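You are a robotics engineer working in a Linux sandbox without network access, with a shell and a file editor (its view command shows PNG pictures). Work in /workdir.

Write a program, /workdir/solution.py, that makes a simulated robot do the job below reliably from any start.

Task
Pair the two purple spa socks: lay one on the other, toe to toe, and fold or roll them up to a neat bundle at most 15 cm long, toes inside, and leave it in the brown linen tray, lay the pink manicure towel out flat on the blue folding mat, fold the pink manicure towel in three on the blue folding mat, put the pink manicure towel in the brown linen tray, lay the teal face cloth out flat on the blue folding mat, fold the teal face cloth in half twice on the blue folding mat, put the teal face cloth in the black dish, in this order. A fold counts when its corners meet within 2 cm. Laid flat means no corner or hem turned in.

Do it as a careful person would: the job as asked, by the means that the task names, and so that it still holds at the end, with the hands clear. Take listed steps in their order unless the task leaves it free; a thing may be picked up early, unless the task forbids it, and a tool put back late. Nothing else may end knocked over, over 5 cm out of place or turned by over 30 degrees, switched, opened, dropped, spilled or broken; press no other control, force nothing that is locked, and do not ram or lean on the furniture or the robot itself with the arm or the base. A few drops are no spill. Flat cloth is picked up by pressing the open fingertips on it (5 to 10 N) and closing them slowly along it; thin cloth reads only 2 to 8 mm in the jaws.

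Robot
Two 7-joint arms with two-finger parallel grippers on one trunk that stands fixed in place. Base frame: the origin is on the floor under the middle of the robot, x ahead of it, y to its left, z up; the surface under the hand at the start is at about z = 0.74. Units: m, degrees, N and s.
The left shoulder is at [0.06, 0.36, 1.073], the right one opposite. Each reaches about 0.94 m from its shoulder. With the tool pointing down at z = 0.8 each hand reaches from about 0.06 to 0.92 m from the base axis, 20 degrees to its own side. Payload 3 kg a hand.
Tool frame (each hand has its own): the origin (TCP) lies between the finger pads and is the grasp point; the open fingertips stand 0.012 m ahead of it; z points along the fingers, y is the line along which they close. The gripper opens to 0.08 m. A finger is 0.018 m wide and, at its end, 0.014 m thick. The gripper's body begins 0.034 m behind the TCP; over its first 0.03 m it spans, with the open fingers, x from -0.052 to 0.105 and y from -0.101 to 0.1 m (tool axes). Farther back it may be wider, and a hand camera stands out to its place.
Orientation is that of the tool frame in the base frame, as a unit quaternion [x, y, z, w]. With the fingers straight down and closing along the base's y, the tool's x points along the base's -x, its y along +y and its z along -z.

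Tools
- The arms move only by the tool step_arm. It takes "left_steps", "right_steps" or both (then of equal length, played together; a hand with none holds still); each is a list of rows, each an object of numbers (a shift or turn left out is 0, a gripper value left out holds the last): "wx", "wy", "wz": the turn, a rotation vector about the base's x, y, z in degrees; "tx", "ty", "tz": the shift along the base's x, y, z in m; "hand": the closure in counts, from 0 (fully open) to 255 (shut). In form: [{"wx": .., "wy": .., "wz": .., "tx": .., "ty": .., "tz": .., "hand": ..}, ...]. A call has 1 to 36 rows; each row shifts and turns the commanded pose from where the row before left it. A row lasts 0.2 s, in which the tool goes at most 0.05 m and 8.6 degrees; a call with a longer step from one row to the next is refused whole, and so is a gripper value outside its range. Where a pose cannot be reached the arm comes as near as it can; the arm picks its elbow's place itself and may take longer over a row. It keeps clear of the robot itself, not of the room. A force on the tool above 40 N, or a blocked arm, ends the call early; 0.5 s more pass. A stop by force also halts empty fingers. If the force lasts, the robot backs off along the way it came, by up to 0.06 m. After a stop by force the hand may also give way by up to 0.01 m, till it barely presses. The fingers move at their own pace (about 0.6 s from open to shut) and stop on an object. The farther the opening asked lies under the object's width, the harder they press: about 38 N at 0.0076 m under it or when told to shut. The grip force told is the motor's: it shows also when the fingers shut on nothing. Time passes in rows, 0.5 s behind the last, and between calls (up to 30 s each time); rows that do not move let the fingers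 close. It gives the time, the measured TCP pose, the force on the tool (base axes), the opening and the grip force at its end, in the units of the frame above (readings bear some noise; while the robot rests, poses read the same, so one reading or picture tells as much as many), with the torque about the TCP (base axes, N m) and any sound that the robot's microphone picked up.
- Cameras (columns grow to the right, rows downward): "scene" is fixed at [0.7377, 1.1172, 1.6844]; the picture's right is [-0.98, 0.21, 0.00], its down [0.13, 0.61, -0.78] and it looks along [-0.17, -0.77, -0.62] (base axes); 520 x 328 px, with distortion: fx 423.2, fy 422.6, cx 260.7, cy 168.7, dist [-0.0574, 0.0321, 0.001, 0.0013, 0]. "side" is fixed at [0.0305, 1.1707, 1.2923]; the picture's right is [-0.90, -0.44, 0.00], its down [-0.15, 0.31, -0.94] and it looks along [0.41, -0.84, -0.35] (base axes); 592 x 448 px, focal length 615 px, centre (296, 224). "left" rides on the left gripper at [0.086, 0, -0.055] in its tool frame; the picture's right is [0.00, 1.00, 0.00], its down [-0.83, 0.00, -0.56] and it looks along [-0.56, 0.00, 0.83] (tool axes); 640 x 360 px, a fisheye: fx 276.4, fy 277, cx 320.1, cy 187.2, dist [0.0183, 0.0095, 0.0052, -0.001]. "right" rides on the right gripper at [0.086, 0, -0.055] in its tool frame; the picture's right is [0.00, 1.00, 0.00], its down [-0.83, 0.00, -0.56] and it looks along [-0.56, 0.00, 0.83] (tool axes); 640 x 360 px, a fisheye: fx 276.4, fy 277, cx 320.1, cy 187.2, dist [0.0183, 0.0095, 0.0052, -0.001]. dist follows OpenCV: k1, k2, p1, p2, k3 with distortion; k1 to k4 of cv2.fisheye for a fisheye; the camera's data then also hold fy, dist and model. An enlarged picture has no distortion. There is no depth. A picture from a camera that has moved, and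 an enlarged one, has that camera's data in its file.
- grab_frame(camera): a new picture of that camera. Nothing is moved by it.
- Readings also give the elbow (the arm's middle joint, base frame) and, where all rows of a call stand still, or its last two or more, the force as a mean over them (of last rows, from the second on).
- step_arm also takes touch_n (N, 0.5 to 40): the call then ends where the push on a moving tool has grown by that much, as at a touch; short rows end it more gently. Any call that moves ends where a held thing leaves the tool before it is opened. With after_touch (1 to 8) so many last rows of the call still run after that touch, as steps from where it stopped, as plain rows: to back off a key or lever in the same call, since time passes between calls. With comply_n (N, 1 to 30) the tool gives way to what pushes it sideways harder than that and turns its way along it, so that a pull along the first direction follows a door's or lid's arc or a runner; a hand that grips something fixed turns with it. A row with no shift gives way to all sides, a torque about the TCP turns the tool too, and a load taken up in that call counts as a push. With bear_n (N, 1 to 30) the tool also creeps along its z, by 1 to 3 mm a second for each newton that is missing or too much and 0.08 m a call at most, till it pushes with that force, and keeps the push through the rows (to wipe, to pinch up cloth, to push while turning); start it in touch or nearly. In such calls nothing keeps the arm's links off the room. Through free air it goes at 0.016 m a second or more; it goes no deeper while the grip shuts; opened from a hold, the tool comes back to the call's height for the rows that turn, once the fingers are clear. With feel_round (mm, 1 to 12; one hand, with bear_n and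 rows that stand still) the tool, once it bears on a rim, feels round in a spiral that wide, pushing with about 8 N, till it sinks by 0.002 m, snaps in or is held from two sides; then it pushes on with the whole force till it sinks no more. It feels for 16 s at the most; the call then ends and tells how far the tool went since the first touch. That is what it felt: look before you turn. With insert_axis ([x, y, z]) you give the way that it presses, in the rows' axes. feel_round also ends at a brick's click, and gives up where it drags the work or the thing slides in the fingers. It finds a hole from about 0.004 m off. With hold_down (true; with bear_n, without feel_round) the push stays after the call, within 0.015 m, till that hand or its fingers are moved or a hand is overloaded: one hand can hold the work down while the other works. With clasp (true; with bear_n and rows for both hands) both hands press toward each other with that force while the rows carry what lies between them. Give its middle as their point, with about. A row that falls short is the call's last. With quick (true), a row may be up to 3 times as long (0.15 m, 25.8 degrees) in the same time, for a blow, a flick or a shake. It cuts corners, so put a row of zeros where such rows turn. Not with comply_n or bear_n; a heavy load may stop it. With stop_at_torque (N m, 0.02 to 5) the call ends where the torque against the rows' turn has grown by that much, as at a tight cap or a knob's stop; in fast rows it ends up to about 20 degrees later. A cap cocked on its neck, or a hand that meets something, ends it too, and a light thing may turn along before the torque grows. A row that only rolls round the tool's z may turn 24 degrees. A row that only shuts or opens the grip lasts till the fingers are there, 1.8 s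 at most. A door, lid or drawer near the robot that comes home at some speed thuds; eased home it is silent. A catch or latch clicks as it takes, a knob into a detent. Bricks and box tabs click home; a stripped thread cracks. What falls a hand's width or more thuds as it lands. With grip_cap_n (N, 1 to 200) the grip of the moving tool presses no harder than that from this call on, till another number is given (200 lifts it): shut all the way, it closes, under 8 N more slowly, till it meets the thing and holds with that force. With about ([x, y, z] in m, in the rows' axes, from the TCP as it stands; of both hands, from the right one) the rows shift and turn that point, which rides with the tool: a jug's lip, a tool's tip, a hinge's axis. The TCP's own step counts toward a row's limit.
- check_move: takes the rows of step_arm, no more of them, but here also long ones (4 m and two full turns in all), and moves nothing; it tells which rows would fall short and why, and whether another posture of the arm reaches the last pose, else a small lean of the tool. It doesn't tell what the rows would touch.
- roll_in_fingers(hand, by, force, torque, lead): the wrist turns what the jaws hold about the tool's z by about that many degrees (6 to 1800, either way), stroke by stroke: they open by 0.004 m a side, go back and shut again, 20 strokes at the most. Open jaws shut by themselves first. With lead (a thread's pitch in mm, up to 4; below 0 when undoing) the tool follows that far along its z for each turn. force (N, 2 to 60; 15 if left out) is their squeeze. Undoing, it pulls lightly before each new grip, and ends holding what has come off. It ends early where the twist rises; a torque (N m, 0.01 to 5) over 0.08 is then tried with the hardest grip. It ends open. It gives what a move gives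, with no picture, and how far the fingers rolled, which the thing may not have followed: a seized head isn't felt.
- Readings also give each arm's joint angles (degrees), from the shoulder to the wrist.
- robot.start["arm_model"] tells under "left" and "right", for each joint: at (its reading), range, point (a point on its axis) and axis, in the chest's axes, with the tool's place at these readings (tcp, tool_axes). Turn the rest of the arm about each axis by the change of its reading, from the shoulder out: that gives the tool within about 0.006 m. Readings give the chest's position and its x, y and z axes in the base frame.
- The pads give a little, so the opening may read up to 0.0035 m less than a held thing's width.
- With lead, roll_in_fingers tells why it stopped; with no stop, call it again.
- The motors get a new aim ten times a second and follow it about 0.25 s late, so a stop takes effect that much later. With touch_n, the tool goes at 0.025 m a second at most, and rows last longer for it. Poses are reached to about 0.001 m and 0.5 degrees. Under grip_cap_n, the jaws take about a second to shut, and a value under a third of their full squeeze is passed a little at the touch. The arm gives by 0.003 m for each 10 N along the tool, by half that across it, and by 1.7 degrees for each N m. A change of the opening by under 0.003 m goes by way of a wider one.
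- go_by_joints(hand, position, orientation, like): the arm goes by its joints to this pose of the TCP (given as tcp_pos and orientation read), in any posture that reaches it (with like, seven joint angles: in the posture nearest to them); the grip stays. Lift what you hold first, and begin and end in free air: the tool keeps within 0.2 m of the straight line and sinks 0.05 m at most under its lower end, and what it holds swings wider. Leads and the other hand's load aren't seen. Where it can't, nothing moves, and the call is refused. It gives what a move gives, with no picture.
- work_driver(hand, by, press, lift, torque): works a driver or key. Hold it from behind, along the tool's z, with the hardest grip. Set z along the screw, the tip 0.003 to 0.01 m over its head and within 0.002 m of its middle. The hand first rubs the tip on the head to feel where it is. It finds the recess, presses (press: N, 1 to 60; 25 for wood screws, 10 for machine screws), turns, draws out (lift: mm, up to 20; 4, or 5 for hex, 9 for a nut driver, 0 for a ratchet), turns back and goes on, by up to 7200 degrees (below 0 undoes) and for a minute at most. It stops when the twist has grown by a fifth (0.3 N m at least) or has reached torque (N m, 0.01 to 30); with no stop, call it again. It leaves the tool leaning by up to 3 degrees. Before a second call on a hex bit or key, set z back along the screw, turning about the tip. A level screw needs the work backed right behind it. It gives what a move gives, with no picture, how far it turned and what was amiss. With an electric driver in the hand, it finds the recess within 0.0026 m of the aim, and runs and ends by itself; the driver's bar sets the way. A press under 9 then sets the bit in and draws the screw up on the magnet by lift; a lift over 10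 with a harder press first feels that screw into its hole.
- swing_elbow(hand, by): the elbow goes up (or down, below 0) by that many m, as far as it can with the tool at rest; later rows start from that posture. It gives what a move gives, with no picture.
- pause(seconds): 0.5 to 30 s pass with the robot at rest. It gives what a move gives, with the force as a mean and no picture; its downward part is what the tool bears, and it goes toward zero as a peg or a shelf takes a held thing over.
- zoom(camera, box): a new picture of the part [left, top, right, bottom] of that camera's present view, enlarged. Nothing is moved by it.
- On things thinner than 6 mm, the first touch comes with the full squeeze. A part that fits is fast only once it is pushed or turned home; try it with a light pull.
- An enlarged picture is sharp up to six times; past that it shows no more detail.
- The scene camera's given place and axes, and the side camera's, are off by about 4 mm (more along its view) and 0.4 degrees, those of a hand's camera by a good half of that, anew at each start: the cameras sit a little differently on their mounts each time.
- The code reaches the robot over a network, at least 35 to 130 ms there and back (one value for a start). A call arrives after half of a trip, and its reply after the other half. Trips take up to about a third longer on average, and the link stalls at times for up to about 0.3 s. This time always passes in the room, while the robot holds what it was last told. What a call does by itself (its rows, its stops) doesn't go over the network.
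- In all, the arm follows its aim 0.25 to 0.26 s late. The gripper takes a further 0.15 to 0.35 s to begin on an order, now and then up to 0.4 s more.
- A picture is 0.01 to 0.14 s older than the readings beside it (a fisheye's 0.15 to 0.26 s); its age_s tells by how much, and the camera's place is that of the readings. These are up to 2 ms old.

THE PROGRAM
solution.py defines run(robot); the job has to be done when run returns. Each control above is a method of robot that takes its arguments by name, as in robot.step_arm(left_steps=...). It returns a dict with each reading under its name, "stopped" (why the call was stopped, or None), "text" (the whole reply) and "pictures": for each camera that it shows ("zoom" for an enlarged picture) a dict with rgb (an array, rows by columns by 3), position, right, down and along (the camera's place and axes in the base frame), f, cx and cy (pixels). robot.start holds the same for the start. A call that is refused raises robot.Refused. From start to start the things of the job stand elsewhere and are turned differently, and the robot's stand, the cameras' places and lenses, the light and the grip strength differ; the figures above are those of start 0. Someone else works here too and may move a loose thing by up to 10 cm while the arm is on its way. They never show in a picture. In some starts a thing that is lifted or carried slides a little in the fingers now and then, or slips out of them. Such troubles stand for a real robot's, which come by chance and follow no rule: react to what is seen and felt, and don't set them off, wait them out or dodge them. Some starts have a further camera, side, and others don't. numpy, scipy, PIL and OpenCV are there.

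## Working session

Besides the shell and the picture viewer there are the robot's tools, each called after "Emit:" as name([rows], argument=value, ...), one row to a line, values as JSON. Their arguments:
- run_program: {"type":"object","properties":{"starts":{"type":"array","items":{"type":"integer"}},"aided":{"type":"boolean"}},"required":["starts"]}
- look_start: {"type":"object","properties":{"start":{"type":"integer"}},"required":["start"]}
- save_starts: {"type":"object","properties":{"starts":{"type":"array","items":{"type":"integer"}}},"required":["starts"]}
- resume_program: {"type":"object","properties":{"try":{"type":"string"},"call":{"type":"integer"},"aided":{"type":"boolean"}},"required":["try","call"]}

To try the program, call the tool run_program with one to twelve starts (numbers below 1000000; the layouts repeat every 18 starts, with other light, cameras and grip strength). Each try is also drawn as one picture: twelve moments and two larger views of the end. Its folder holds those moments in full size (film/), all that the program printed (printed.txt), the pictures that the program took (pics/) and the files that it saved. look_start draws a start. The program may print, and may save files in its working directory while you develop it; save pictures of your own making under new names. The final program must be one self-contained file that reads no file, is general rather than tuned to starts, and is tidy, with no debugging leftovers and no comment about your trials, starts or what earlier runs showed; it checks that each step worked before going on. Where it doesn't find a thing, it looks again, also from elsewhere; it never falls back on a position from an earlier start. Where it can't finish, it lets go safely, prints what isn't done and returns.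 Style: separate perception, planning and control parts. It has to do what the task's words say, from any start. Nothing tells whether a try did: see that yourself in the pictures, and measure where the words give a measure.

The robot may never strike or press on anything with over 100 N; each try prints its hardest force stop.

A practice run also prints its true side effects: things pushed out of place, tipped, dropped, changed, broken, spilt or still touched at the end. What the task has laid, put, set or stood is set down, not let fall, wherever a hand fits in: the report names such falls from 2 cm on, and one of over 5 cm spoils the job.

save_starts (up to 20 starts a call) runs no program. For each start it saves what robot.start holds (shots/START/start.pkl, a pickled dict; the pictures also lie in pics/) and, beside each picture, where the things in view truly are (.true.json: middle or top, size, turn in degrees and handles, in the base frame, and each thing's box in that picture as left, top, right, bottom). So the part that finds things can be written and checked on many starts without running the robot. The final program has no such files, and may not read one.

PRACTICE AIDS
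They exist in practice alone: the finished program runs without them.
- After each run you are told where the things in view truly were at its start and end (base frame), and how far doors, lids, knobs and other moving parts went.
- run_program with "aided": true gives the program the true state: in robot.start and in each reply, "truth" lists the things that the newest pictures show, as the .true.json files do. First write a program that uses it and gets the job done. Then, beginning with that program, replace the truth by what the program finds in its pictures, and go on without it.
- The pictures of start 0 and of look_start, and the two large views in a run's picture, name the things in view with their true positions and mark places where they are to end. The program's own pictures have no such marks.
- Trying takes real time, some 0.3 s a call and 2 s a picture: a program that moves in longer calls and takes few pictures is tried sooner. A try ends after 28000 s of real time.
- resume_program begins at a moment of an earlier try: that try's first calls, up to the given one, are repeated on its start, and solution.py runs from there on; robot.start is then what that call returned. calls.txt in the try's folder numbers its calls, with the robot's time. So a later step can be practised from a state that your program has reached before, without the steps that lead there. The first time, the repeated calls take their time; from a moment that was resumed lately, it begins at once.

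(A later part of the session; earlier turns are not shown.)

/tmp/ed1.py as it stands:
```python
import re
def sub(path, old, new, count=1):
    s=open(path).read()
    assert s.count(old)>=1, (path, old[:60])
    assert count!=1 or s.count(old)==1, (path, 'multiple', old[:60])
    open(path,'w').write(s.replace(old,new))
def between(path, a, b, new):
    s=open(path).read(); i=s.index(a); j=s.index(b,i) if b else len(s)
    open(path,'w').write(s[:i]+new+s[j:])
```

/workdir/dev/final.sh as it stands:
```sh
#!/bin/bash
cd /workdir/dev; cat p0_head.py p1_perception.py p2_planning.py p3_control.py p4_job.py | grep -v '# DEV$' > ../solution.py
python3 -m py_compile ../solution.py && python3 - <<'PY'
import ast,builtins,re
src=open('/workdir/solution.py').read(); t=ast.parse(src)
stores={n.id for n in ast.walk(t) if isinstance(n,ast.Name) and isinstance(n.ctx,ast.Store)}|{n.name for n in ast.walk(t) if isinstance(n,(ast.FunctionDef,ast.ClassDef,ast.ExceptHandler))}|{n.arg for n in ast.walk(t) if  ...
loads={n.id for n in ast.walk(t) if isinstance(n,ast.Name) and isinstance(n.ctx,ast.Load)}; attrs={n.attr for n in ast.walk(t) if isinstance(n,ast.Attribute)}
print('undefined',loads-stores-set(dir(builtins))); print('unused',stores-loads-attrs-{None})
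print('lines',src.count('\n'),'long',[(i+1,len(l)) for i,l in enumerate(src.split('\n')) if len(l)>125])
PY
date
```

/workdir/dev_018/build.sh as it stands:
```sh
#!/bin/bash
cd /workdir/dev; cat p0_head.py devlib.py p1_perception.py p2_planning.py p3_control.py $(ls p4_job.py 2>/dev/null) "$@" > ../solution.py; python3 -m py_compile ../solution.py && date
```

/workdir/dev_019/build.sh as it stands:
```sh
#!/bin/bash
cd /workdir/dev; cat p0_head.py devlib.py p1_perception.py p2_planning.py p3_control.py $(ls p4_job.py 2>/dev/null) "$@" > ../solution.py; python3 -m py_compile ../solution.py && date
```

```bash
cd /workdir; sed -n 420,560p dev/p4_job.py
```

```text
                           and fold.gap(errors - mendable) < CORNERS_MEET)
            if not is_worth_it or misfit > 0.05 or not nudges_left or not self.rub(*fold.nudges(ends, mendable), 4.0):
                break
            tag("nudged")  # DEV
            self.watch()
        print("  the flap lies %.1f cm from its place" % (100 * np.linalg.norm(errors, axis=1).max()))
        return fold.gap(errors) < CORNERS_MEET and misfit < 0.022

    def stow(self):
        """Bring the folded cloth into its container; True if it lies there still folded."""
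        folded, turn = self.cloths[0].outline, 0.0
        for _ in range(5):
            container = self.eyes.locate(self.tow.container)
            note("clearance", container.clearance(self.cloths[0].outline.corners).min())  # DEV
            if container.contains(self.cloths[0]):
                return True
            turn += self.tow_in(container, turned(self.tow.lead, turn))
            tag("stowed")  # DEV
            self.watch()
            spy("scene", at(self.cloths[0].outline.middle, 0.76), 0.17, "stowed_s")  # DEV
            if not self.is_still_folded(folded, turn):
                break
        return False

    def corners_meet(self, turn):
        """Whether the layers meet at the last flap's corners, with the cloth turned by that much."""
        cloth, fold = self.cloths[0], self.folds[-1]
        now = Outline(cloth.outline.facing(turned(fold.way, turn)), 0)
        ends = self.weave.flap_ends(cloth, fold.way, 1 / fold.layers, now.corners[[3, 2]])
        if ends is None:
            return False
        gap = max(cloth.spread_at(now.corners[k], now.outward_at(k), end)
                  for end, k in zip(ends, (3, 2) if fold.layers == 1 else (3,)))
        print("  the corners lie %.1f cm apart" % (100 * gap))
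        return gap < CORNERS_MEET

    def is_still_folded(self, folded, turn):
        """Whether the cloth, turned by that much, has kept its outline and its corners."""
        now = self.cloths[0].outline
        change = Outline(now.facing(turned(X, turn)), 0).sides - Outline(folded.facing(X), 0).sides
        return max(np.abs(change).max(), now.stray) < 0.018 and self.corners_meet(turn)

    def tow_in(self, container, lead):
        """Tow the cloth into the container by the end that faces lead; returns by how much it was turned."""
        arms, hand, tow, outline = self.arms, "right", self.tow, self.cloths[0].outline
        goal, way, stops = tow.berth(container, self.eyes.mat)
        if container.clearance(outline.middle) > 0:
            lead = way = way if (goal - outline.middle) @ way > -0.01 else -way
            stops = []
        grip = tow.grip(outline, lead)
        turn = turn_between(grip.outward, way)
        if not self.take_one(hand, grip, turn, 0.007):
            return 0.0
        start = arms.pose(hand)
        self.eyes.expect(self.thing, [outline.middle, goal], 0.17)
        if arms.carry({hand: tow.approach(hand, start, grip.outward, stops)}, 0.1, settle=1):
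            spy("scene", arms.position(hand) - [0, -0.05, 0.04], 0.2, "carried")  # DEV
            if stops:
                goal = goal + self.container_shift(hand, tow.container, container)
            self.eyes.expect(self.thing, [goal], self.thing.length / 2 - 0.01)
            end = goal + way * dist(grip.point, outline.middle)
            if arms.carry({hand: tow.landing(hand, end, way, start.yaw + turn)}, 0.1):
                note("release", arms.position(hand), arms.push(hand), arms.opening(hand))  # DEV
                arms.slip_off([hand], way, 0.023, FULL_OPENING, 0.004)
        return arms.pose(hand).yaw - start.yaw


def do_job(arms, eyes, socks, linens):
    """Do the parts of the job in their order. The linen can be done without the socks, but
    a cloth that is left on the mat is in the way of the next one."""
    eyes.find_mat()
    try:
        socks.perform()
    except Unfinished as trouble:
        print("Left the socks:", trouble)
    for linen in linens:
        linen.perform()
    if socks.steps_done == len(socks.steps) and not socks.still_holds():
        socks.reach(1)


def run(robot):
    arms = Arms(robot)
    eyes = Eyes(robot, arms)
    socks = SockTask(arms, eyes)
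    linens = [LinenTask(arms, eyes, TOWEL, TOWEL_FOLDS, TOWEL_TOW),
              LinenTask(arms, eyes, FACE_CLOTH, FACE_CLOTH_FOLDS, FACE_CLOTH_TOW)]
    try:
        do_job(arms, eyes, socks, linens)
    except Exception as trouble:    # whatever it is, the hands have to let go and get clear
        print("Stopped:", trouble)
    arms.finish()
    left = [step for task in [socks] + linens for step in task.steps[task.steps_done:]]
    print("Not done: " + "; ".join(left) + "." if left else "The job is done.")
```

```bash
cd /workdir/dev; ./build.sh r0.py; (NOADJ=1 timeout 100 python3 mock.py 72 019_start72 2>&1 | cut -c1-220 | sed -n 68,100p); ./final.sh; ls ../runs/019_start72 | head -80
```

```text
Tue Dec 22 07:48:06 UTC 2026
[288|9s]   < 19_start72/d021_pink.pkl
[297|9s] pinch {'left': (0.7645, 0.009, 30, 7.0), 'right': (0.7645, 0.009, 30, 7.0)}
[309|9s]   < 19_start72/d022_pink.pkl
[309|9s]   weave 0.71
[309|9s]   weave 0.89
[309|10s] clearance -0.3909787249496496
[317|10s] pinch {'right': (0.783, 0.009, 30, 7.0)}
[322|10s] pic 3 carried
[325|10s] release [ 0.5378 -0.5726  0.79  ] 0 0.009
[333|10s]   < 19_start72/d023_pink.pkl
[333|10s] pic 4 stowed_s
[336|10s]   < 19_start72/d024_pink.pkl
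[336|10s] flat? 0.344 [0.121 0.257 0.128 0.257] stray 0.0030 ridge 0.0132 base 0.7615 [28, 34, 34, 16]
[336|10s] trail out left [ 0.4591 -0.0105] 2.5 -140 [ 0.4895 -0.1715]
[342|10s] pinch {'left': (0.7793, 0.009, 30, 2.5)}
[362|10s]   < 19_start72/d025_pink.pkl
[362|11s] flat? 0.343 [0.121 0.256 0.128 0.258] stray 0.0034 ridge 0.0134 base 0.7609 [31, 29, 33, 8]
[362|11s] trail out left [ 0.5771 -0.003 ] 2.5 45 [ 0.4895 -0.1715]
[368|11s] pinch {'left': (0.7809, 0.009, 30, 2.5)}
[384|11s]   < 19_start72/d028_pink.pkl
[384|11s] flat? 0.345 [0.267 0.12  0.258 0.125] stray 0.0079 ridge 0.0123 base 0.7619 [24, 11, 36, 20]
[384|11s] trail out right [ 0.5126 -0.3863] 2.5 -140 [0.4895 0.1485]
[392|11s] pinch {'right': (0.7799, 0.009, 30, 2.5)}
[411|11s]   < 19_start72/d029_pink.pkl
[411|11s] flat? 0.354 [0.27  0.12  0.257 0.113] stray 0.0069 ridge 0.0157 base 0.7629 [16, 14, 42, 11]
[411|11s] trail out right [ 0.5243 -0.4853] 2.5 66 [0.4895 0.1485]
[418|11s] pinch {'right': (0.7806, 0.009, 30, 2.5)}
[436|11s]   < 19_start72/d030_pink.pkl
[436|12s] flat? 0.407 [0.29  0.166 0.291 0.124] stray 0.0335 ridge 0.0249 base 0.7598 [90, 16, 12, 2]
[443|12s] pinch {'left': (0.7691, 0.009, 30, 7.0), 'right': (0.7697, 0.009, 30, 7.0)}
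[451|12s] laying 0.366 -90 [-1. -0.]
[465|12s]   < 19_start72/d031_pink.pkl
[465|12s] flat? 0.771 [0.25  0.298 0.262 0.296] stray 0.0174 ridge 0.0118 base 0.7506 [68, 82, 78, 16]
undefined set()
unused {'_'}
lines 2091 long []
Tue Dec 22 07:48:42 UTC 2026
calls.txt
d001_wide.pkl
d002_purple.pkl
d003_purple.pkl
d004_purple.pkl
d005_purple.pkl
d006_purple.pkl
d007_wide.pkl
d008_purple.pkl
d009_wide.pkl
d010_nearbrown.pkl
d011_purple.pkl
d012_wide.pkl
d013_wide.pkl
d014_wide.pkl
d015_pink.pkl
d016_pink.pkl
d017_pink.pkl
d018_pink.pkl
d019_pink.pkl
d020_pink.pkl
d021_pink.pkl
d022_pink.pkl
d023_pink.pkl
d024_pink.pkl
d025_pink.pkl
d026_wide.pkl
d027_nearbrown.pkl
d028_pink.pkl
d029_pink.pkl
d030_pink.pkl
d031_pink.pkl
d032_pink.pkl
d033_pink.pkl
d034_pink.pkl
d035_pink.pkl
d036_pink.pkl
d037_pink.pkl
d038_pink.pkl
d039_pink.pkl
d040_pink.pkl
d041_pink.pkl
d042_wide.pkl
d043_nearbrown.pkl
d044_pink.pkl
d045_wide.pkl
d046_teal.pkl
d047_teal.pkl
d048_teal.pkl
d049_teal.pkl
d050_teal.pkl
d051_teal.pkl
d052_teal.pkl
d053_teal.pkl
d054_teal.pkl
d055_teal.pkl
d056_teal.pkl
d057_teal.pkl
d058_teal.pkl
d059_teal.pkl
d060_wide.pkl
d061_nearblack.pkl
d062_teal.pkl
d063_teal.pkl
d064_teal.pkl
d065_teal.pkl
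d066_teal.pkl
d067_teal.pkl
d068_teal.pkl
d069_teal.pkl
d070_teal.pkl
d071_wide.pkl
d072_nearblack.pkl
d073_teal.pkl
d074_teal.pkl
d075_teal.pkl
d076_teal.pkl
d077_teal.pkl
d078_teal.pkl
d079_teal.pkl
```

```bash
cd /workdir; mkdir -p dev_022; cp dev/p*.py dev_022/; cp solution.py dev_022/solution.py; grep -c DEV solution.py; grep -n "PATIENCE" solution.py
```

```text
0
1614:PATIENCE = 9000             # seconds after which the job is given up
1626:        self.deadline = time.monotonic() + PATIENCE
```

Emit:
run_program(starts=[90,91,92,93,94,95,96,97,98,99,100,101], aided=false)

```text
start 90: the program ran to its end; ended at 1440 s after 848 calls; force stops 0; side effects: none; picture: runs/022_start90/film.png
truly, at the start (base frame, m): brown linen tray top [0.469, -0.494, 0.744], turned 6.0 degrees; purple spa sock middle [0.521, 0.444, 0.743]; purple spa sock middle [0.52, 0.319, 0.743]; pink manicure towel middle [0.761, 0.143, 0.763]; blue folding mat top [0.48, -0.03, 0.743], turned -90.0 degrees; teal face cloth middle [0.805, -0.108, 0.759]; black dish top [0.798, -0.37, 0.744], turned 60.0 degrees; brown linen tray middle [0.469, -0.494, 0.755], turned 6.0 degrees; black dish middle [0.798, -0.37, 0.752], turned 60.0 degrees
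truly, at the end (base frame, m): brown linen tray top [0.469, -0.494, 0.744], turned 6.0 degrees; purple spa sock middle [0.396, -0.48, 0.763]; purple spa sock middle [0.392, -0.482, 0.763]; pink manicure towel middle [0.523, -0.486, 0.755]; blue folding mat top [0.48, -0.03, 0.743], turned -90.0 degrees; teal face cloth middle [0.796, -0.367, 0.758]; black dish top [0.798, -0.37, 0.744], turned 60.0 degrees; brown linen tray middle [0.469, -0.494, 0.755], turned 6.0 degrees
Done: pair the two purple spa socks
  the socks are 11.6 cm long
Done: fold the socks up to a bundle
  the socks are 11.4 cm long
  the socks are 10.9 cm long
Done: leave the bundle in the brown linen tray
Done: lay the pink manicure towel out flat
  the flap lies 0.2 cm from its place
  the flap lies 1.3 cm from its place
  the corners lie 0.4 cm apart
Done: fold the pink manicure towel
  the corners lie 0.3 cm apart
Done: put the pink manicure towel in the brown linen tray
Done: lay the teal face cloth out flat
  the flap lies 0.6 cm from its place
  the flap lies 0.8 cm from its place
  the corners lie 1.6 cm apart
Done: fold the teal face cloth
To be done again: lay the teal face cloth out flat
Done: lay the teal face cloth out flat
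  the flap lies 0.5 cm from its place
  the flap lies 2.1 cm from its place
To be done again: lay the teal face cloth out flat
Done: lay the teal face cloth out flat
  the flap lies 0.4 cm from its place
  the flap lies 0.5 cm from its place
  the corners lie 1.4 cm apart
Done: fold the teal face cloth
  the corners lie 1.6 cm apart
Done: put the teal face cloth in the black dish
  the socks are 10.9 cm long
The job is done.

start 91: the program ran to its end; ended at 724 s after 438 calls; force stops 0; side effects: none; picture: runs/022_start91/film.png
truly, at the start (base frame, m): brown linen tray top [0.425, -0.445, 0.744], turned -90.0 degrees; purple spa sock middle [0.471, 0.444, 0.743]; purple spa sock middle [0.469, 0.319, 0.743]; pink manicure towel middle [0.711, 0.144, 0.763]; blue folding mat top [0.43, -0.03, 0.743], turned -90.0 degrees; teal face cloth middle [0.704, -0.082, 0.758]; black dish top [0.79, -0.332, 0.744], turned 136.0 degrees; brown linen tray middle [0.425, -0.445, 0.755], turned -90.0 degrees; black dish middle [0.79, -0.332, 0.752], turned 136.0 degrees
truly, at the end (base frame, m): brown linen tray top [0.425, -0.445, 0.744], turned -90.0 degrees; purple spa sock middle [0.35, -0.429, 0.767]; purple spa sock middle [0.341, -0.429, 0.767]; pink manicure towel middle [0.499, -0.447, 0.754]; blue folding mat top [0.43, -0.03, 0.743], turned -90.0 degrees; teal face cloth middle [0.784, -0.328, 0.76]; black dish top [0.79, -0.332, 0.744], turned 136.0 degrees; brown linen tray middle [0.425, -0.445, 0.755], turned -90.0 degrees
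Done: pair the two purple spa socks
  the socks are 12.0 cm long
Done: fold the socks up to a bundle
  the socks are 10.9 cm long
  the socks are 11.7 cm long
Done: leave the bundle in the brown linen tray
Done: lay the pink manicure towel out flat
  the flap lies 0.3 cm from its place
  the flap lies 0.6 cm from its place
  the corners lie 0.8 cm apart
Done: fold the pink manicure towel
  the corners lie 1.5 cm apart
Done: put the pink manicure towel in the brown linen tray
Done: lay the teal face cloth out flat
  the flap lies 0.8 cm from its place
  the flap lies 1.0 cm from its place
  the corners lie 1.0 cm apart
Done: fold the teal face cloth
  the corners lie 1.3 cm apart
Done: put the teal face cloth in the black dish
  the socks are 11.7 cm long
The job is done.

start 92: the program ran to its end; ended at 701 s after 418 calls; force stops 0; side effects: none; picture: runs/022_start92/film.png
truly, at the start (base frame, m): brown linen tray top [0.457, -0.391, 0.744], turned -179.0 degrees; purple spa sock middle [0.521, 0.494, 0.743]; purple spa sock middle [0.52, 0.369, 0.743]; pink manicure towel middle [0.818, 0.235, 0.762]; blue folding mat top [0.48, 0.02, 0.743], turned -90.0 degrees; teal face cloth middle [0.793, -0.073, 0.757]; black dish top [0.815, -0.354, 0.744], turned -90.0 degrees; black dish middle [0.815, -0.354, 0.752], turned -90.0 degrees; brown linen tray middle [0.457, -0.391, 0.755], turned -179.0 degrees
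truly, at the end (base frame, m): brown linen tray top [0.457, -0.391, 0.744], turned -179.0 degrees; purple spa sock middle [0.388, -0.384, 0.764]; purple spa sock middle [0.378, -0.384, 0.763]; pink manicure towel middle [0.521, -0.398, 0.755]; blue folding mat top [0.48, 0.02, 0.743], turned -90.0 degrees; teal face cloth middle [0.811, -0.357, 0.758]; black dish top [0.815, -0.354, 0.744], turned -90.0 degrees; brown linen tray middle [0.457, -0.391, 0.755], turned -179.0 degrees
Done: pair the two purple spa socks
  the socks are 11.2 cm long
Done: fold the socks up to a bundle
  the socks are 11.5 cm long
  the socks are 12.3 cm long
Done: leave the bundle in the brown linen tray
Done: lay the pink manicure towel out flat
  the flap lies 0.4 cm from its place
  the flap lies 0.7 cm from its place
  the corners lie 0.4 cm apart
Done: fold the pink manicure towel
  the corners lie 0.5 cm apart
Done: put the pink manicure towel in the brown linen tray
Done: lay the teal face cloth out flat
  the flap lies 0.4 cm from its place
  the flap lies 0.9 cm from its place
  the corners lie 0.7 cm apart
Done: fold the teal face cloth
  the corners lie 1.0 cm apart
Done: put the teal face cloth in the black dish
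  the socks are 12.2 cm long
The job is done.

start 93: the program ran to its end; ended at 803 s after 460 calls; force stops 0; side effects: none; picture: runs/022_start93/film.png
truly, at the start (base frame, m): brown linen tray top [0.425, -0.545, 0.744], turned -90.0 degrees; purple spa sock middle [0.471, 0.344, 0.743]; purple spa sock middle [0.47, 0.219, 0.743]; pink manicure towel middle [0.711, 0.043, 0.763]; blue folding mat top [0.43, -0.13, 0.743], turned -90.0 degrees; teal face cloth middle [0.718, -0.186, 0.757]; black dish top [0.782, -0.42, 0.744], turned 93.0 degrees; brown linen tray middle [0.425, -0.545, 0.755], turned -90.0 degrees; black dish middle [0.782, -0.42, 0.752], turned 93.0 degrees
truly, at the end (base frame, m): brown linen tray top [0.425, -0.545, 0.744], turned -90.0 degrees; purple spa sock middle [0.358, -0.534, 0.765]; purple spa sock middle [0.351, -0.535, 0.764]; pink manicure towel middle [0.492, -0.543, 0.756]; blue folding mat top [0.43, -0.13, 0.743], turned -90.0 degrees; teal face cloth middle [0.775, -0.42, 0.761]; black dish top [0.782, -0.42, 0.744], turned 93.0 degrees; brown linen tray middle [0.425, -0.545, 0.755], turned -90.0 degrees
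Done: pair the two purple spa socks
  the socks are 12.5 cm long
Done: fold the socks up to a bundle
  the socks are 11.1 cm long
  the socks are 11.8 cm long
Done: leave the bundle in the brown linen tray
Done: lay the pink manicure towel out flat
  the flap lies 0.1 cm from its place
  the flap lies 0.6 cm from its place
  the corners lie 0.7 cm apart
Done: fold the pink manicure towel
  the corners lie 0.6 cm apart
Done: put the pink manicure towel in the brown linen tray
Done: lay the teal face cloth out flat
  the flap lies 0.5 cm from its place
  the flap lies 1.5 cm from its place
  the corners lie 1.4 cm apart
Done: fold the teal face cloth
  the corners lie 1.3 cm apart
Done: put the teal face cloth in the black dish
  the socks are 11.9 cm long
The job is done.

start 94: the program ran to its end; ended at 803 s after 479 calls; force stops 0; side effects: none; picture: runs/022_start94/film.png
truly, at the start (base frame, m): brown linen tray top [0.425, -0.445, 0.744], turned -90.0 degrees; purple spa sock middle [0.471, 0.444, 0.743]; purple spa sock middle [0.47, 0.319, 0.743]; pink manicure towel middle [0.711, 0.143, 0.763]; blue folding mat top [0.43, -0.03, 0.743], turned -90.0 degrees; teal face cloth middle [0.725, -0.109, 0.759]; black dish top [0.751, -0.37, 0.744], turned -158.0 degrees; black dish middle [0.751, -0.37, 0.752], turned -158.0 degrees; brown linen tray middle [0.425, -0.445, 0.755], turned -90.0 degrees
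truly, at the end (base frame, m): brown linen tray top [0.425, -0.445, 0.744], turned -90.0 degrees; purple spa sock middle [0.353, -0.42, 0.765]; purple spa sock middle [0.345, -0.421, 0.764]; pink manicure towel middle [0.495, -0.451, 0.754]; blue folding mat top [0.43, -0.03, 0.743], turned -90.0 degrees; teal face cloth middle [0.751, -0.366, 0.758]; black dish top [0.751, -0.37, 0.744], turned -158.0 degrees; brown linen tray middle [0.425, -0.445, 0.755], turned -90.0 degrees
Done: pair the two purple spa socks
  the socks are 12.0 cm long
Done: fold the socks up to a bundle
  the socks are 12.5 cm long
  the socks are 11.6 cm long
Done: leave the bundle in the brown linen tray
Done: lay the pink manicure towel out flat
  the flap lies 0.1 cm from its place
  the flap lies 0.4 cm from its place
  the corners lie 0.6 cm apart
Done: fold the pink manicure towel
  the corners lie 1.3 cm apart
Done: put the pink manicure towel in the brown linen tray
Done: lay the teal face cloth out flat
  the flap lies 0.5 cm from its place
  the flap lies 1.0 cm from its place
  the corners lie 0.8 cm apart
Done: fold the teal face cloth
  the corners lie 1.2 cm apart
Done: put the teal face cloth in the black dish
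  the socks are 11.6 cm long
The job is done.

start 95: the program ran to its end; ended at 1007 s after 575 calls; force stops 0; side effects: none; picture: runs/022_start95/film.png
truly, at the start (base frame, m): brown linen tray top [0.425, -0.445, 0.744], turned -90.0 degrees; purple spa sock middle [0.471, 0.444, 0.743]; purple spa sock middle [0.47, 0.319, 0.743]; pink manicure towel middle [0.711, 0.143, 0.763]; blue folding mat top [0.43, -0.03, 0.743], turned -90.0 degrees; teal face cloth middle [0.73, -0.115, 0.758]; black dish top [0.754, -0.412, 0.744], turned -109.0 degrees; brown linen tray middle [0.425, -0.445, 0.755], turned -90.0 degrees
truly, at the end (base frame, m): brown linen tray top [0.425, -0.445, 0.744], turned -90.0 degrees; purple spa sock middle [0.34, -0.422, 0.765]; purple spa sock middle [0.337, -0.418, 0.764]; pink manicure towel middle [0.492, -0.445, 0.754]; blue folding mat top [0.43, -0.03, 0.743], turned -90.0 degrees; teal face cloth middle [0.754, -0.409, 0.757]; black dish top [0.754, -0.412, 0.744], turned -109.0 degrees; brown linen tray middle [0.425, -0.445, 0.755], turned -90.0 degrees
Done: pair the two purple spa socks
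  the socks are 12.1 cm long
Done: fold the socks up to a bundle
  the socks are 11.9 cm long
  the socks are 11.1 cm long
Done: leave the bundle in the brown linen tray
Done: lay the pink manicure towel out flat
  the flap lies 0.3 cm from its place
  the flap lies 0.7 cm from its place
  the corners lie 0.4 cm apart
Done: fold the pink manicure towel
  the corners lie 1.3 cm apart
Done: put the pink manicure towel in the brown linen tray
Done: lay the teal face cloth out flat
  the flap lies 0.3 cm from its place
  the flap lies 1.3 cm from its place
  the corners lie 1.2 cm apart
Done: fold the teal face cloth
  the corners lie 1.2 cm apart
Done: put the teal face cloth in the black dish
  the socks are 11.3 cm long
The job is done.

start 96: the program ran to its end; ended at 2899 s after 1643 calls; force stops 0; side effects: none; picture: runs/022_start96/film.png
truly, at the start (base frame, m): brown linen tray top [0.425, -0.445, 0.744], turned -90.0 degrees; purple spa sock middle [0.471, 0.444, 0.743]; purple spa sock middle [0.47, 0.319, 0.743]; pink manicure towel middle [0.766, 0.172, 0.763]; blue folding mat top [0.43, -0.03, 0.743], turned -90.0 degrees; teal face cloth middle [0.714, -0.106, 0.758]; black dish top [0.792, -0.381, 0.744], turned -144.0 degrees; brown linen tray middle [0.425, -0.445, 0.755], turned -90.0 degrees; black dish middle [0.792, -0.381, 0.752], turned -144.0 degrees
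truly, at the end (base frame, m): brown linen tray top [0.425, -0.445, 0.744], turned -90.0 degrees; purple spa sock middle [0.348, -0.429, 0.765]; purple spa sock middle [0.341, -0.43, 0.766]; pink manicure towel middle [0.492, -0.449, 0.754]; blue folding mat top [0.43, -0.03, 0.743], turned -90.0 degrees; teal face cloth middle [0.792, -0.382, 0.758]; black dish top [0.792, -0.381, 0.744], turned -144.0 degrees; brown linen tray middle [0.425, -0.445, 0.755], turned -90.0 degrees
Done: pair the two purple spa socks
  the socks are 12.3 cm long
Done: fold the socks up to a bundle
  the socks are 12.3 cm long
  the socks are 12.4 cm long
Done: leave the bundle in the brown linen tray
Done: lay the pink manicure towel out flat
  the flap lies 0.6 cm from its place
  the flap lies 0.3 cm from its place
  the corners lie 0.4 cm apart
Done: fold the pink manicure towel
  the corners lie 0.6 cm apart
Done: put the pink manicure towel in the brown linen tray
Done: lay the teal face cloth out flat
  the flap lies 0.5 cm from its place
  the flap lies 1.4 cm from its place
To be done again: lay the teal face cloth out flat
Done: lay the teal face cloth out flat
  the flap lies 0.5 cm from its place
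  the flap lies 0.9 cm from its place
  the corners lie 1.9 cm apart
To be done again: lay the teal face cloth out flat
Done: lay the teal face cloth out flat
  the flap lies 0.2 cm from its place
  the flap lies 0.7 cm from its place
  the corners lie 1.6 cm apart
Done: fold the teal face cloth
  the corners lie 1.9 cm apart
To be done again: lay the teal face cloth out flat
Done: lay the teal face cloth out flat
To be done again: lay the teal face cloth out flat
Done: lay the teal face cloth out flat
  the flap lies 0.2 cm from its place
  the flap lies 0.5 cm from its place
  the corners lie 1.6 cm apart
Done: fold the teal face cloth
  the corners lie 2.2 cm apart
To be done again: lay the teal face cloth out flat
Done: lay the teal face cloth out flat
  the flap lies 0.2 cm from its place
  the flap lies 1.1 cm from its place
To be done again: lay the teal face cloth out flat
Done: lay the teal face cloth out flat
  the flap lies 0.2 cm from its place
  the flap lies 1.5 cm from its place
To be done again: lay the teal face cloth out flat
Done: lay the teal face cloth out flat
  the flap lies 0.6 cm from its place
  the flap lies 0.5 cm from its place
  the corners lie 1.6 cm apart
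Done: fold the teal face cloth
  the corners lie 1.7 cm apart
Done: put the teal face cloth in the black dish
  the socks are 12.4 cm long
The job is done.

start 97: the program ran to its end; ended at 2195 s after 1307 calls; force stops 1, the hardest at 40 N; side effects: none; picture: runs/022_start97/film.png
truly, at the start (base frame, m): brown linen tray top [0.432, -0.414, 0.744], turned 180.0 degrees; purple spa sock middle [0.521, 0.494, 0.743]; purple spa sock middle [0.52, 0.369, 0.743]; pink manicure towel middle [0.762, 0.193, 0.763]; blue folding mat top [0.48, 0.02, 0.743], turned -90.0 degrees; teal face cloth middle [0.754, -0.056, 0.757]; black dish top [0.804, -0.343, 0.744], turned 165.0 degrees; black dish middle [0.804, -0.343, 0.752], turned 165.0 degrees; brown linen tray middle [0.432, -0.414, 0.755], turned 180.0 degrees
truly, at the end (base frame, m): brown linen tray top [0.432, -0.414, 0.744], turned 180.0 degrees; purple spa sock middle [0.37, -0.397, 0.764]; purple spa sock middle [0.365, -0.398, 0.764]; pink manicure towel middle [0.497, -0.414, 0.755]; blue folding mat top [0.48, 0.02, 0.743], turned -90.0 degrees; teal face cloth middle [0.802, -0.339, 0.758]; black dish top [0.804, -0.343, 0.744], turned 165.0 degrees; brown linen tray middle [0.432, -0.414, 0.755], turned 180.0 degrees
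Done: pair the two purple spa socks
  the socks are 12.4 cm long
Done: fold the socks up to a bundle
  the socks are 12.3 cm long
  the socks are 12.0 cm long
Done: leave the bundle in the brown linen tray
Done: lay the pink manicure towel out flat
  the flap lies 0.3 cm from its place
  the flap lies 0.3 cm from its place
  the corners lie 0.6 cm apart
Done: fold the pink manicure towel
  the corners lie 1.6 cm apart
Done: put the pink manicure towel in the brown linen tray
Done: lay the teal face cloth out flat
  the flap lies 1.6 cm from its place
To be done again: lay the teal face cloth out flat
Done: lay the teal face cloth out flat
  the flap lies 3.9 cm from its place
To be done again: lay the teal face cloth out flat
Done: lay the teal face cloth out flat
  the flap lies 2.2 cm from its place
To be done again: lay the teal face cloth out flat
Done: lay the teal face cloth out flat
  the flap lies 0.7 cm from its place
  the flap lies 0.9 cm from its place
  the corners lie 1.7 cm apart
Done: fold the teal face cloth
  the corners lie 2.0 cm apart
To be done again: lay the teal face cloth out flat
Done: lay the teal face cloth out flat
  the flap lies 2.0 cm from its place
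To be done again: lay the teal face cloth out flat
Done: lay the teal face cloth out flat
  the flap lies 0.5 cm from its place
  the flap lies 1.1 cm from its place
  the corners lie 0.5 cm apart
Done: fold the teal face cloth
  the corners lie 1.6 cm apart
Done: put the teal face cloth in the black dish
  the socks are 12.0 cm long
The job is done.

start 98: the program ran to its end; ended at 1311 s after 760 calls; force stops 0; side effects: none; picture: runs/022_start98/film.png
truly, at the start (base frame, m): brown linen tray top [0.425, -0.395, 0.744], turned -90.0 degrees; purple spa sock middle [0.471, 0.494, 0.743]; purple spa sock middle [0.469, 0.369, 0.743]; pink manicure towel middle [0.711, 0.194, 0.763]; blue folding mat top [0.43, 0.02, 0.743], turned -90.0 degrees; teal face cloth middle [0.718, -0.035, 0.757]; black dish top [0.754, -0.255, 0.744], turned 102.0 degrees; black dish middle [0.754, -0.255, 0.752], turned 102.0 degrees; brown linen tray middle [0.425, -0.395, 0.755], turned -90.0 degrees
truly, at the end (base frame, m): brown linen tray top [0.425, -0.395, 0.744], turned -90.0 degrees; purple spa sock middle [0.353, -0.379, 0.761]; purple spa sock middle [0.345, -0.386, 0.764]; pink manicure towel middle [0.479, -0.404, 0.756]; blue folding mat top [0.43, 0.02, 0.743], turned -90.0 degrees; teal face cloth middle [0.754, -0.257, 0.757]; black dish top [0.754, -0.255, 0.744], turned 102.0 degrees; brown linen tray middle [0.425, -0.395, 0.755], turned -90.0 degrees
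Done: pair the two purple spa socks
  the socks are 11.9 cm long
Done: fold the socks up to a bundle
  the socks are 12.4 cm long
  the socks are 12.4 cm long
Done: leave the bundle in the brown linen tray
Done: lay the pink manicure towel out flat
  the flap lies 0.2 cm from its place
  the flap lies 1.0 cm from its place
  the corners lie 0.6 cm apart
Done: fold the pink manicure towel
To be done again: lay the pink manicure towel out flat
Done: lay the pink manicure towel out flat
  the flap lies 0.4 cm from its place
  the flap lies 0.6 cm from its place
  the corners lie 0.5 cm apart
Done: fold the pink manicure towel
To be done again: lay the pink manicure towel out flat
Done: lay the pink manicure towel out flat
  the flap lies 0.8 cm from its place
  the flap lies 0.4 cm from its place
  the corners lie 0.6 cm apart
Done: fold the pink manicure towel
  the corners lie 0.5 cm apart
Done: put the pink manicure towel in the brown linen tray
Done: lay the teal face cloth out flat
  the flap lies 0.6 cm from its place
  the flap lies 1.2 cm from its place
  the corners lie 1.1 cm apart
Done: fold the teal face cloth
  the corners lie 1.3 cm apart
Done: put the teal face cloth in the black dish
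  the socks are 12.4 cm long
The job is done.

start 99: the program ran to its end; ended at 1360 s after 739 calls; force stops 1, the hardest at 40 N; side effects: none; picture: runs/022_start99/film.png
truly, at the start (base frame, m): brown linen tray top [0.425, -0.445, 0.744], turned -90.0 degrees; purple spa sock middle [0.471, 0.444, 0.743]; purple spa sock middle [0.469, 0.319, 0.743]; pink manicure towel middle [0.773, 0.176, 0.762]; blue folding mat top [0.43, -0.03, 0.743], turned -90.0 degrees; teal face cloth middle [0.775, -0.063, 0.757]; black dish top [0.725, -0.402, 0.744], turned 14.0 degrees; brown linen tray middle [0.425, -0.445, 0.755], turned -90.0 degrees; black dish middle [0.725, -0.402, 0.752], turned 14.0 degrees
truly, at the end (base frame, m): brown linen tray top [0.425, -0.445, 0.744], turned -90.0 degrees; purple spa sock middle [0.427, 0.475, 0.745]; purple spa sock middle [0.475, 0.327, 0.743]; pink manicure towel middle [0.498, -0.457, 0.755]; blue folding mat top [0.43, -0.03, 0.743], turned -90.0 degrees; teal face cloth middle [0.775, -0.063, 0.757]; black dish top [0.725, -0.402, 0.744], turned 14.0 degrees; brown linen tray middle [0.425, -0.445, 0.755], turned -90.0 degrees
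Left the socks: the socks could not be laid on one another
Done: lay the pink manicure towel out flat
  the flap lies 1.5 cm from its place
To be done again: lay the pink manicure towel out flat
Done: lay the pink manicure towel out flat
  the flap lies 2.0 cm from its place
To be done again: lay the pink manicure towel out flat
Done: lay the pink manicure towel out flat
  the flap lies 1.1 cm from its place
  the flap lies 0.6 cm from its place
  the corners lie 0.7 cm apart
Done: fold the pink manicure towel
  the corners lie 1.6 cm apart
Stopped: the brown linen tray could not be found
Not done: pair the two purple spa socks; fold the socks up to a bundle; leave the bundle in the brown linen tray; put the pink manicure towel in the brown linen tray; lay the teal face cloth out flat; fold the teal face cloth; put the teal face cloth in the black dish.

start 100: the program ran to its end; ended at 1035 s after 610 calls; force stops 0; side effects: none; picture: runs/022_start100/film.png
truly, at the start (base frame, m): brown linen tray top [0.397, -0.439, 0.744], turned 4.0 degrees; purple spa sock middle [0.471, 0.494, 0.743]; purple spa sock middle [0.47, 0.369, 0.743]; pink manicure towel middle [0.764, 0.185, 0.762]; blue folding mat top [0.43, 0.02, 0.743], turned -90.0 degrees; teal face cloth middle [0.718, -0.036, 0.757]; black dish top [0.719, -0.265, 0.744], turned 98.0 degrees; brown linen tray middle [0.397, -0.439, 0.755], turned 4.0 degrees; black dish middle [0.719, -0.265, 0.752], turned 98.0 degrees
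truly, at the end (base frame, m): brown linen tray top [0.397, -0.439, 0.744], turned 4.0 degrees; purple spa sock middle [0.334, -0.43, 0.764]; purple spa sock middle [0.327, -0.432, 0.764]; pink manicure towel middle [0.451, -0.442, 0.753]; blue folding mat top [0.43, 0.02, 0.743], turned -90.0 degrees; teal face cloth middle [0.72, -0.268, 0.758]; black dish top [0.719, -0.265, 0.744], turned 98.0 degrees; brown linen tray middle [0.397, -0.439, 0.755], turned 4.0 degrees
Done: pair the two purple spa socks
  the socks are 11.5 cm long
Done: fold the socks up to a bundle
  the socks are 11.5 cm long
  the socks are 11.8 cm long
Done: leave the bundle in the brown linen tray
Done: lay the pink manicure towel out flat
  the flap lies 0.9 cm from its place
  the flap lies 0.5 cm from its place
  the corners lie 0.8 cm apart
Done: fold the pink manicure towel
  the corners lie 0.9 cm apart
Done: put the pink manicure towel in the brown linen tray
Done: lay the teal face cloth out flat
  the flap lies 0.6 cm from its place
  the flap lies 1.0 cm from its place
  the corners lie 1.6 cm apart
Done: fold the teal face cloth
  the corners lie 1.9 cm apart
To be done again: lay the teal face cloth out flat
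Done: lay the teal face cloth out flat
  the flap lies 0.4 cm from its place
  the flap lies 1.1 cm from its place
  the corners lie 0.7 cm apart
Done: fold the teal face cloth
  the corners lie 1.7 cm apart
Done: put the teal face cloth in the black dish
  the socks are 11.8 cm long
The job is done.

start 101: the program ran to its end; ended at 799 s after 486 calls; force stops 0; side effects: none; picture: runs/022_start101/film.png
truly, at the start (base frame, m): brown linen tray top [0.425, -0.445, 0.744], turned -90.0 degrees; purple spa sock middle [0.471, 0.444, 0.743]; purple spa sock middle [0.469, 0.319, 0.743]; pink manicure towel middle [0.711, 0.144, 0.763]; blue folding mat top [0.43, -0.03, 0.743], turned -90.0 degrees; teal face cloth middle [0.758, -0.076, 0.757]; black dish top [0.744, -0.333, 0.744], turned -88.0 degrees; brown linen tray middle [0.425, -0.445, 0.755], turned -90.0 degrees; black dish middle [0.744, -0.333, 0.752], turned -88.0 degrees
truly, at the end (base frame, m): brown linen tray top [0.425, -0.445, 0.744], turned -90.0 degrees; purple spa sock middle [0.348, -0.425, 0.766]; purple spa sock middle [0.344, -0.424, 0.764]; pink manicure towel middle [0.487, -0.445, 0.754]; blue folding mat top [0.43, -0.03, 0.743], turned -90.0 degrees; teal face cloth middle [0.74, -0.331, 0.759]; black dish top [0.744, -0.333, 0.744], turned -88.0 degrees; brown linen tray middle [0.425, -0.445, 0.755], turned -90.0 degrees
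Done: pair the two purple spa socks
  the socks are 12.7 cm long
Done: fold the socks up to a bundle
  the socks are 12.1 cm long
  the socks are 11.1 cm long
Done: leave the bundle in the brown linen tray
Done: lay the pink manicure towel out flat
  the flap lies 0.1 cm from its place
  the flap lies 0.4 cm from its place
  the corners lie 0.4 cm apart
Done: fold the pink manicure towel
  the corners lie 1.6 cm apart
Done: put the pink manicure towel in the brown linen tray
Done: lay the teal face cloth out flat
  the flap lies 0.6 cm from its place
  the flap lies 0.9 cm from its place
  the corners lie 1.3 cm apart
Done: fold the teal face cloth
  the corners lie 0.5 cm apart
Done: put the teal face cloth in the black dish
  the socks are 11.2 cm long
The job is done.
```

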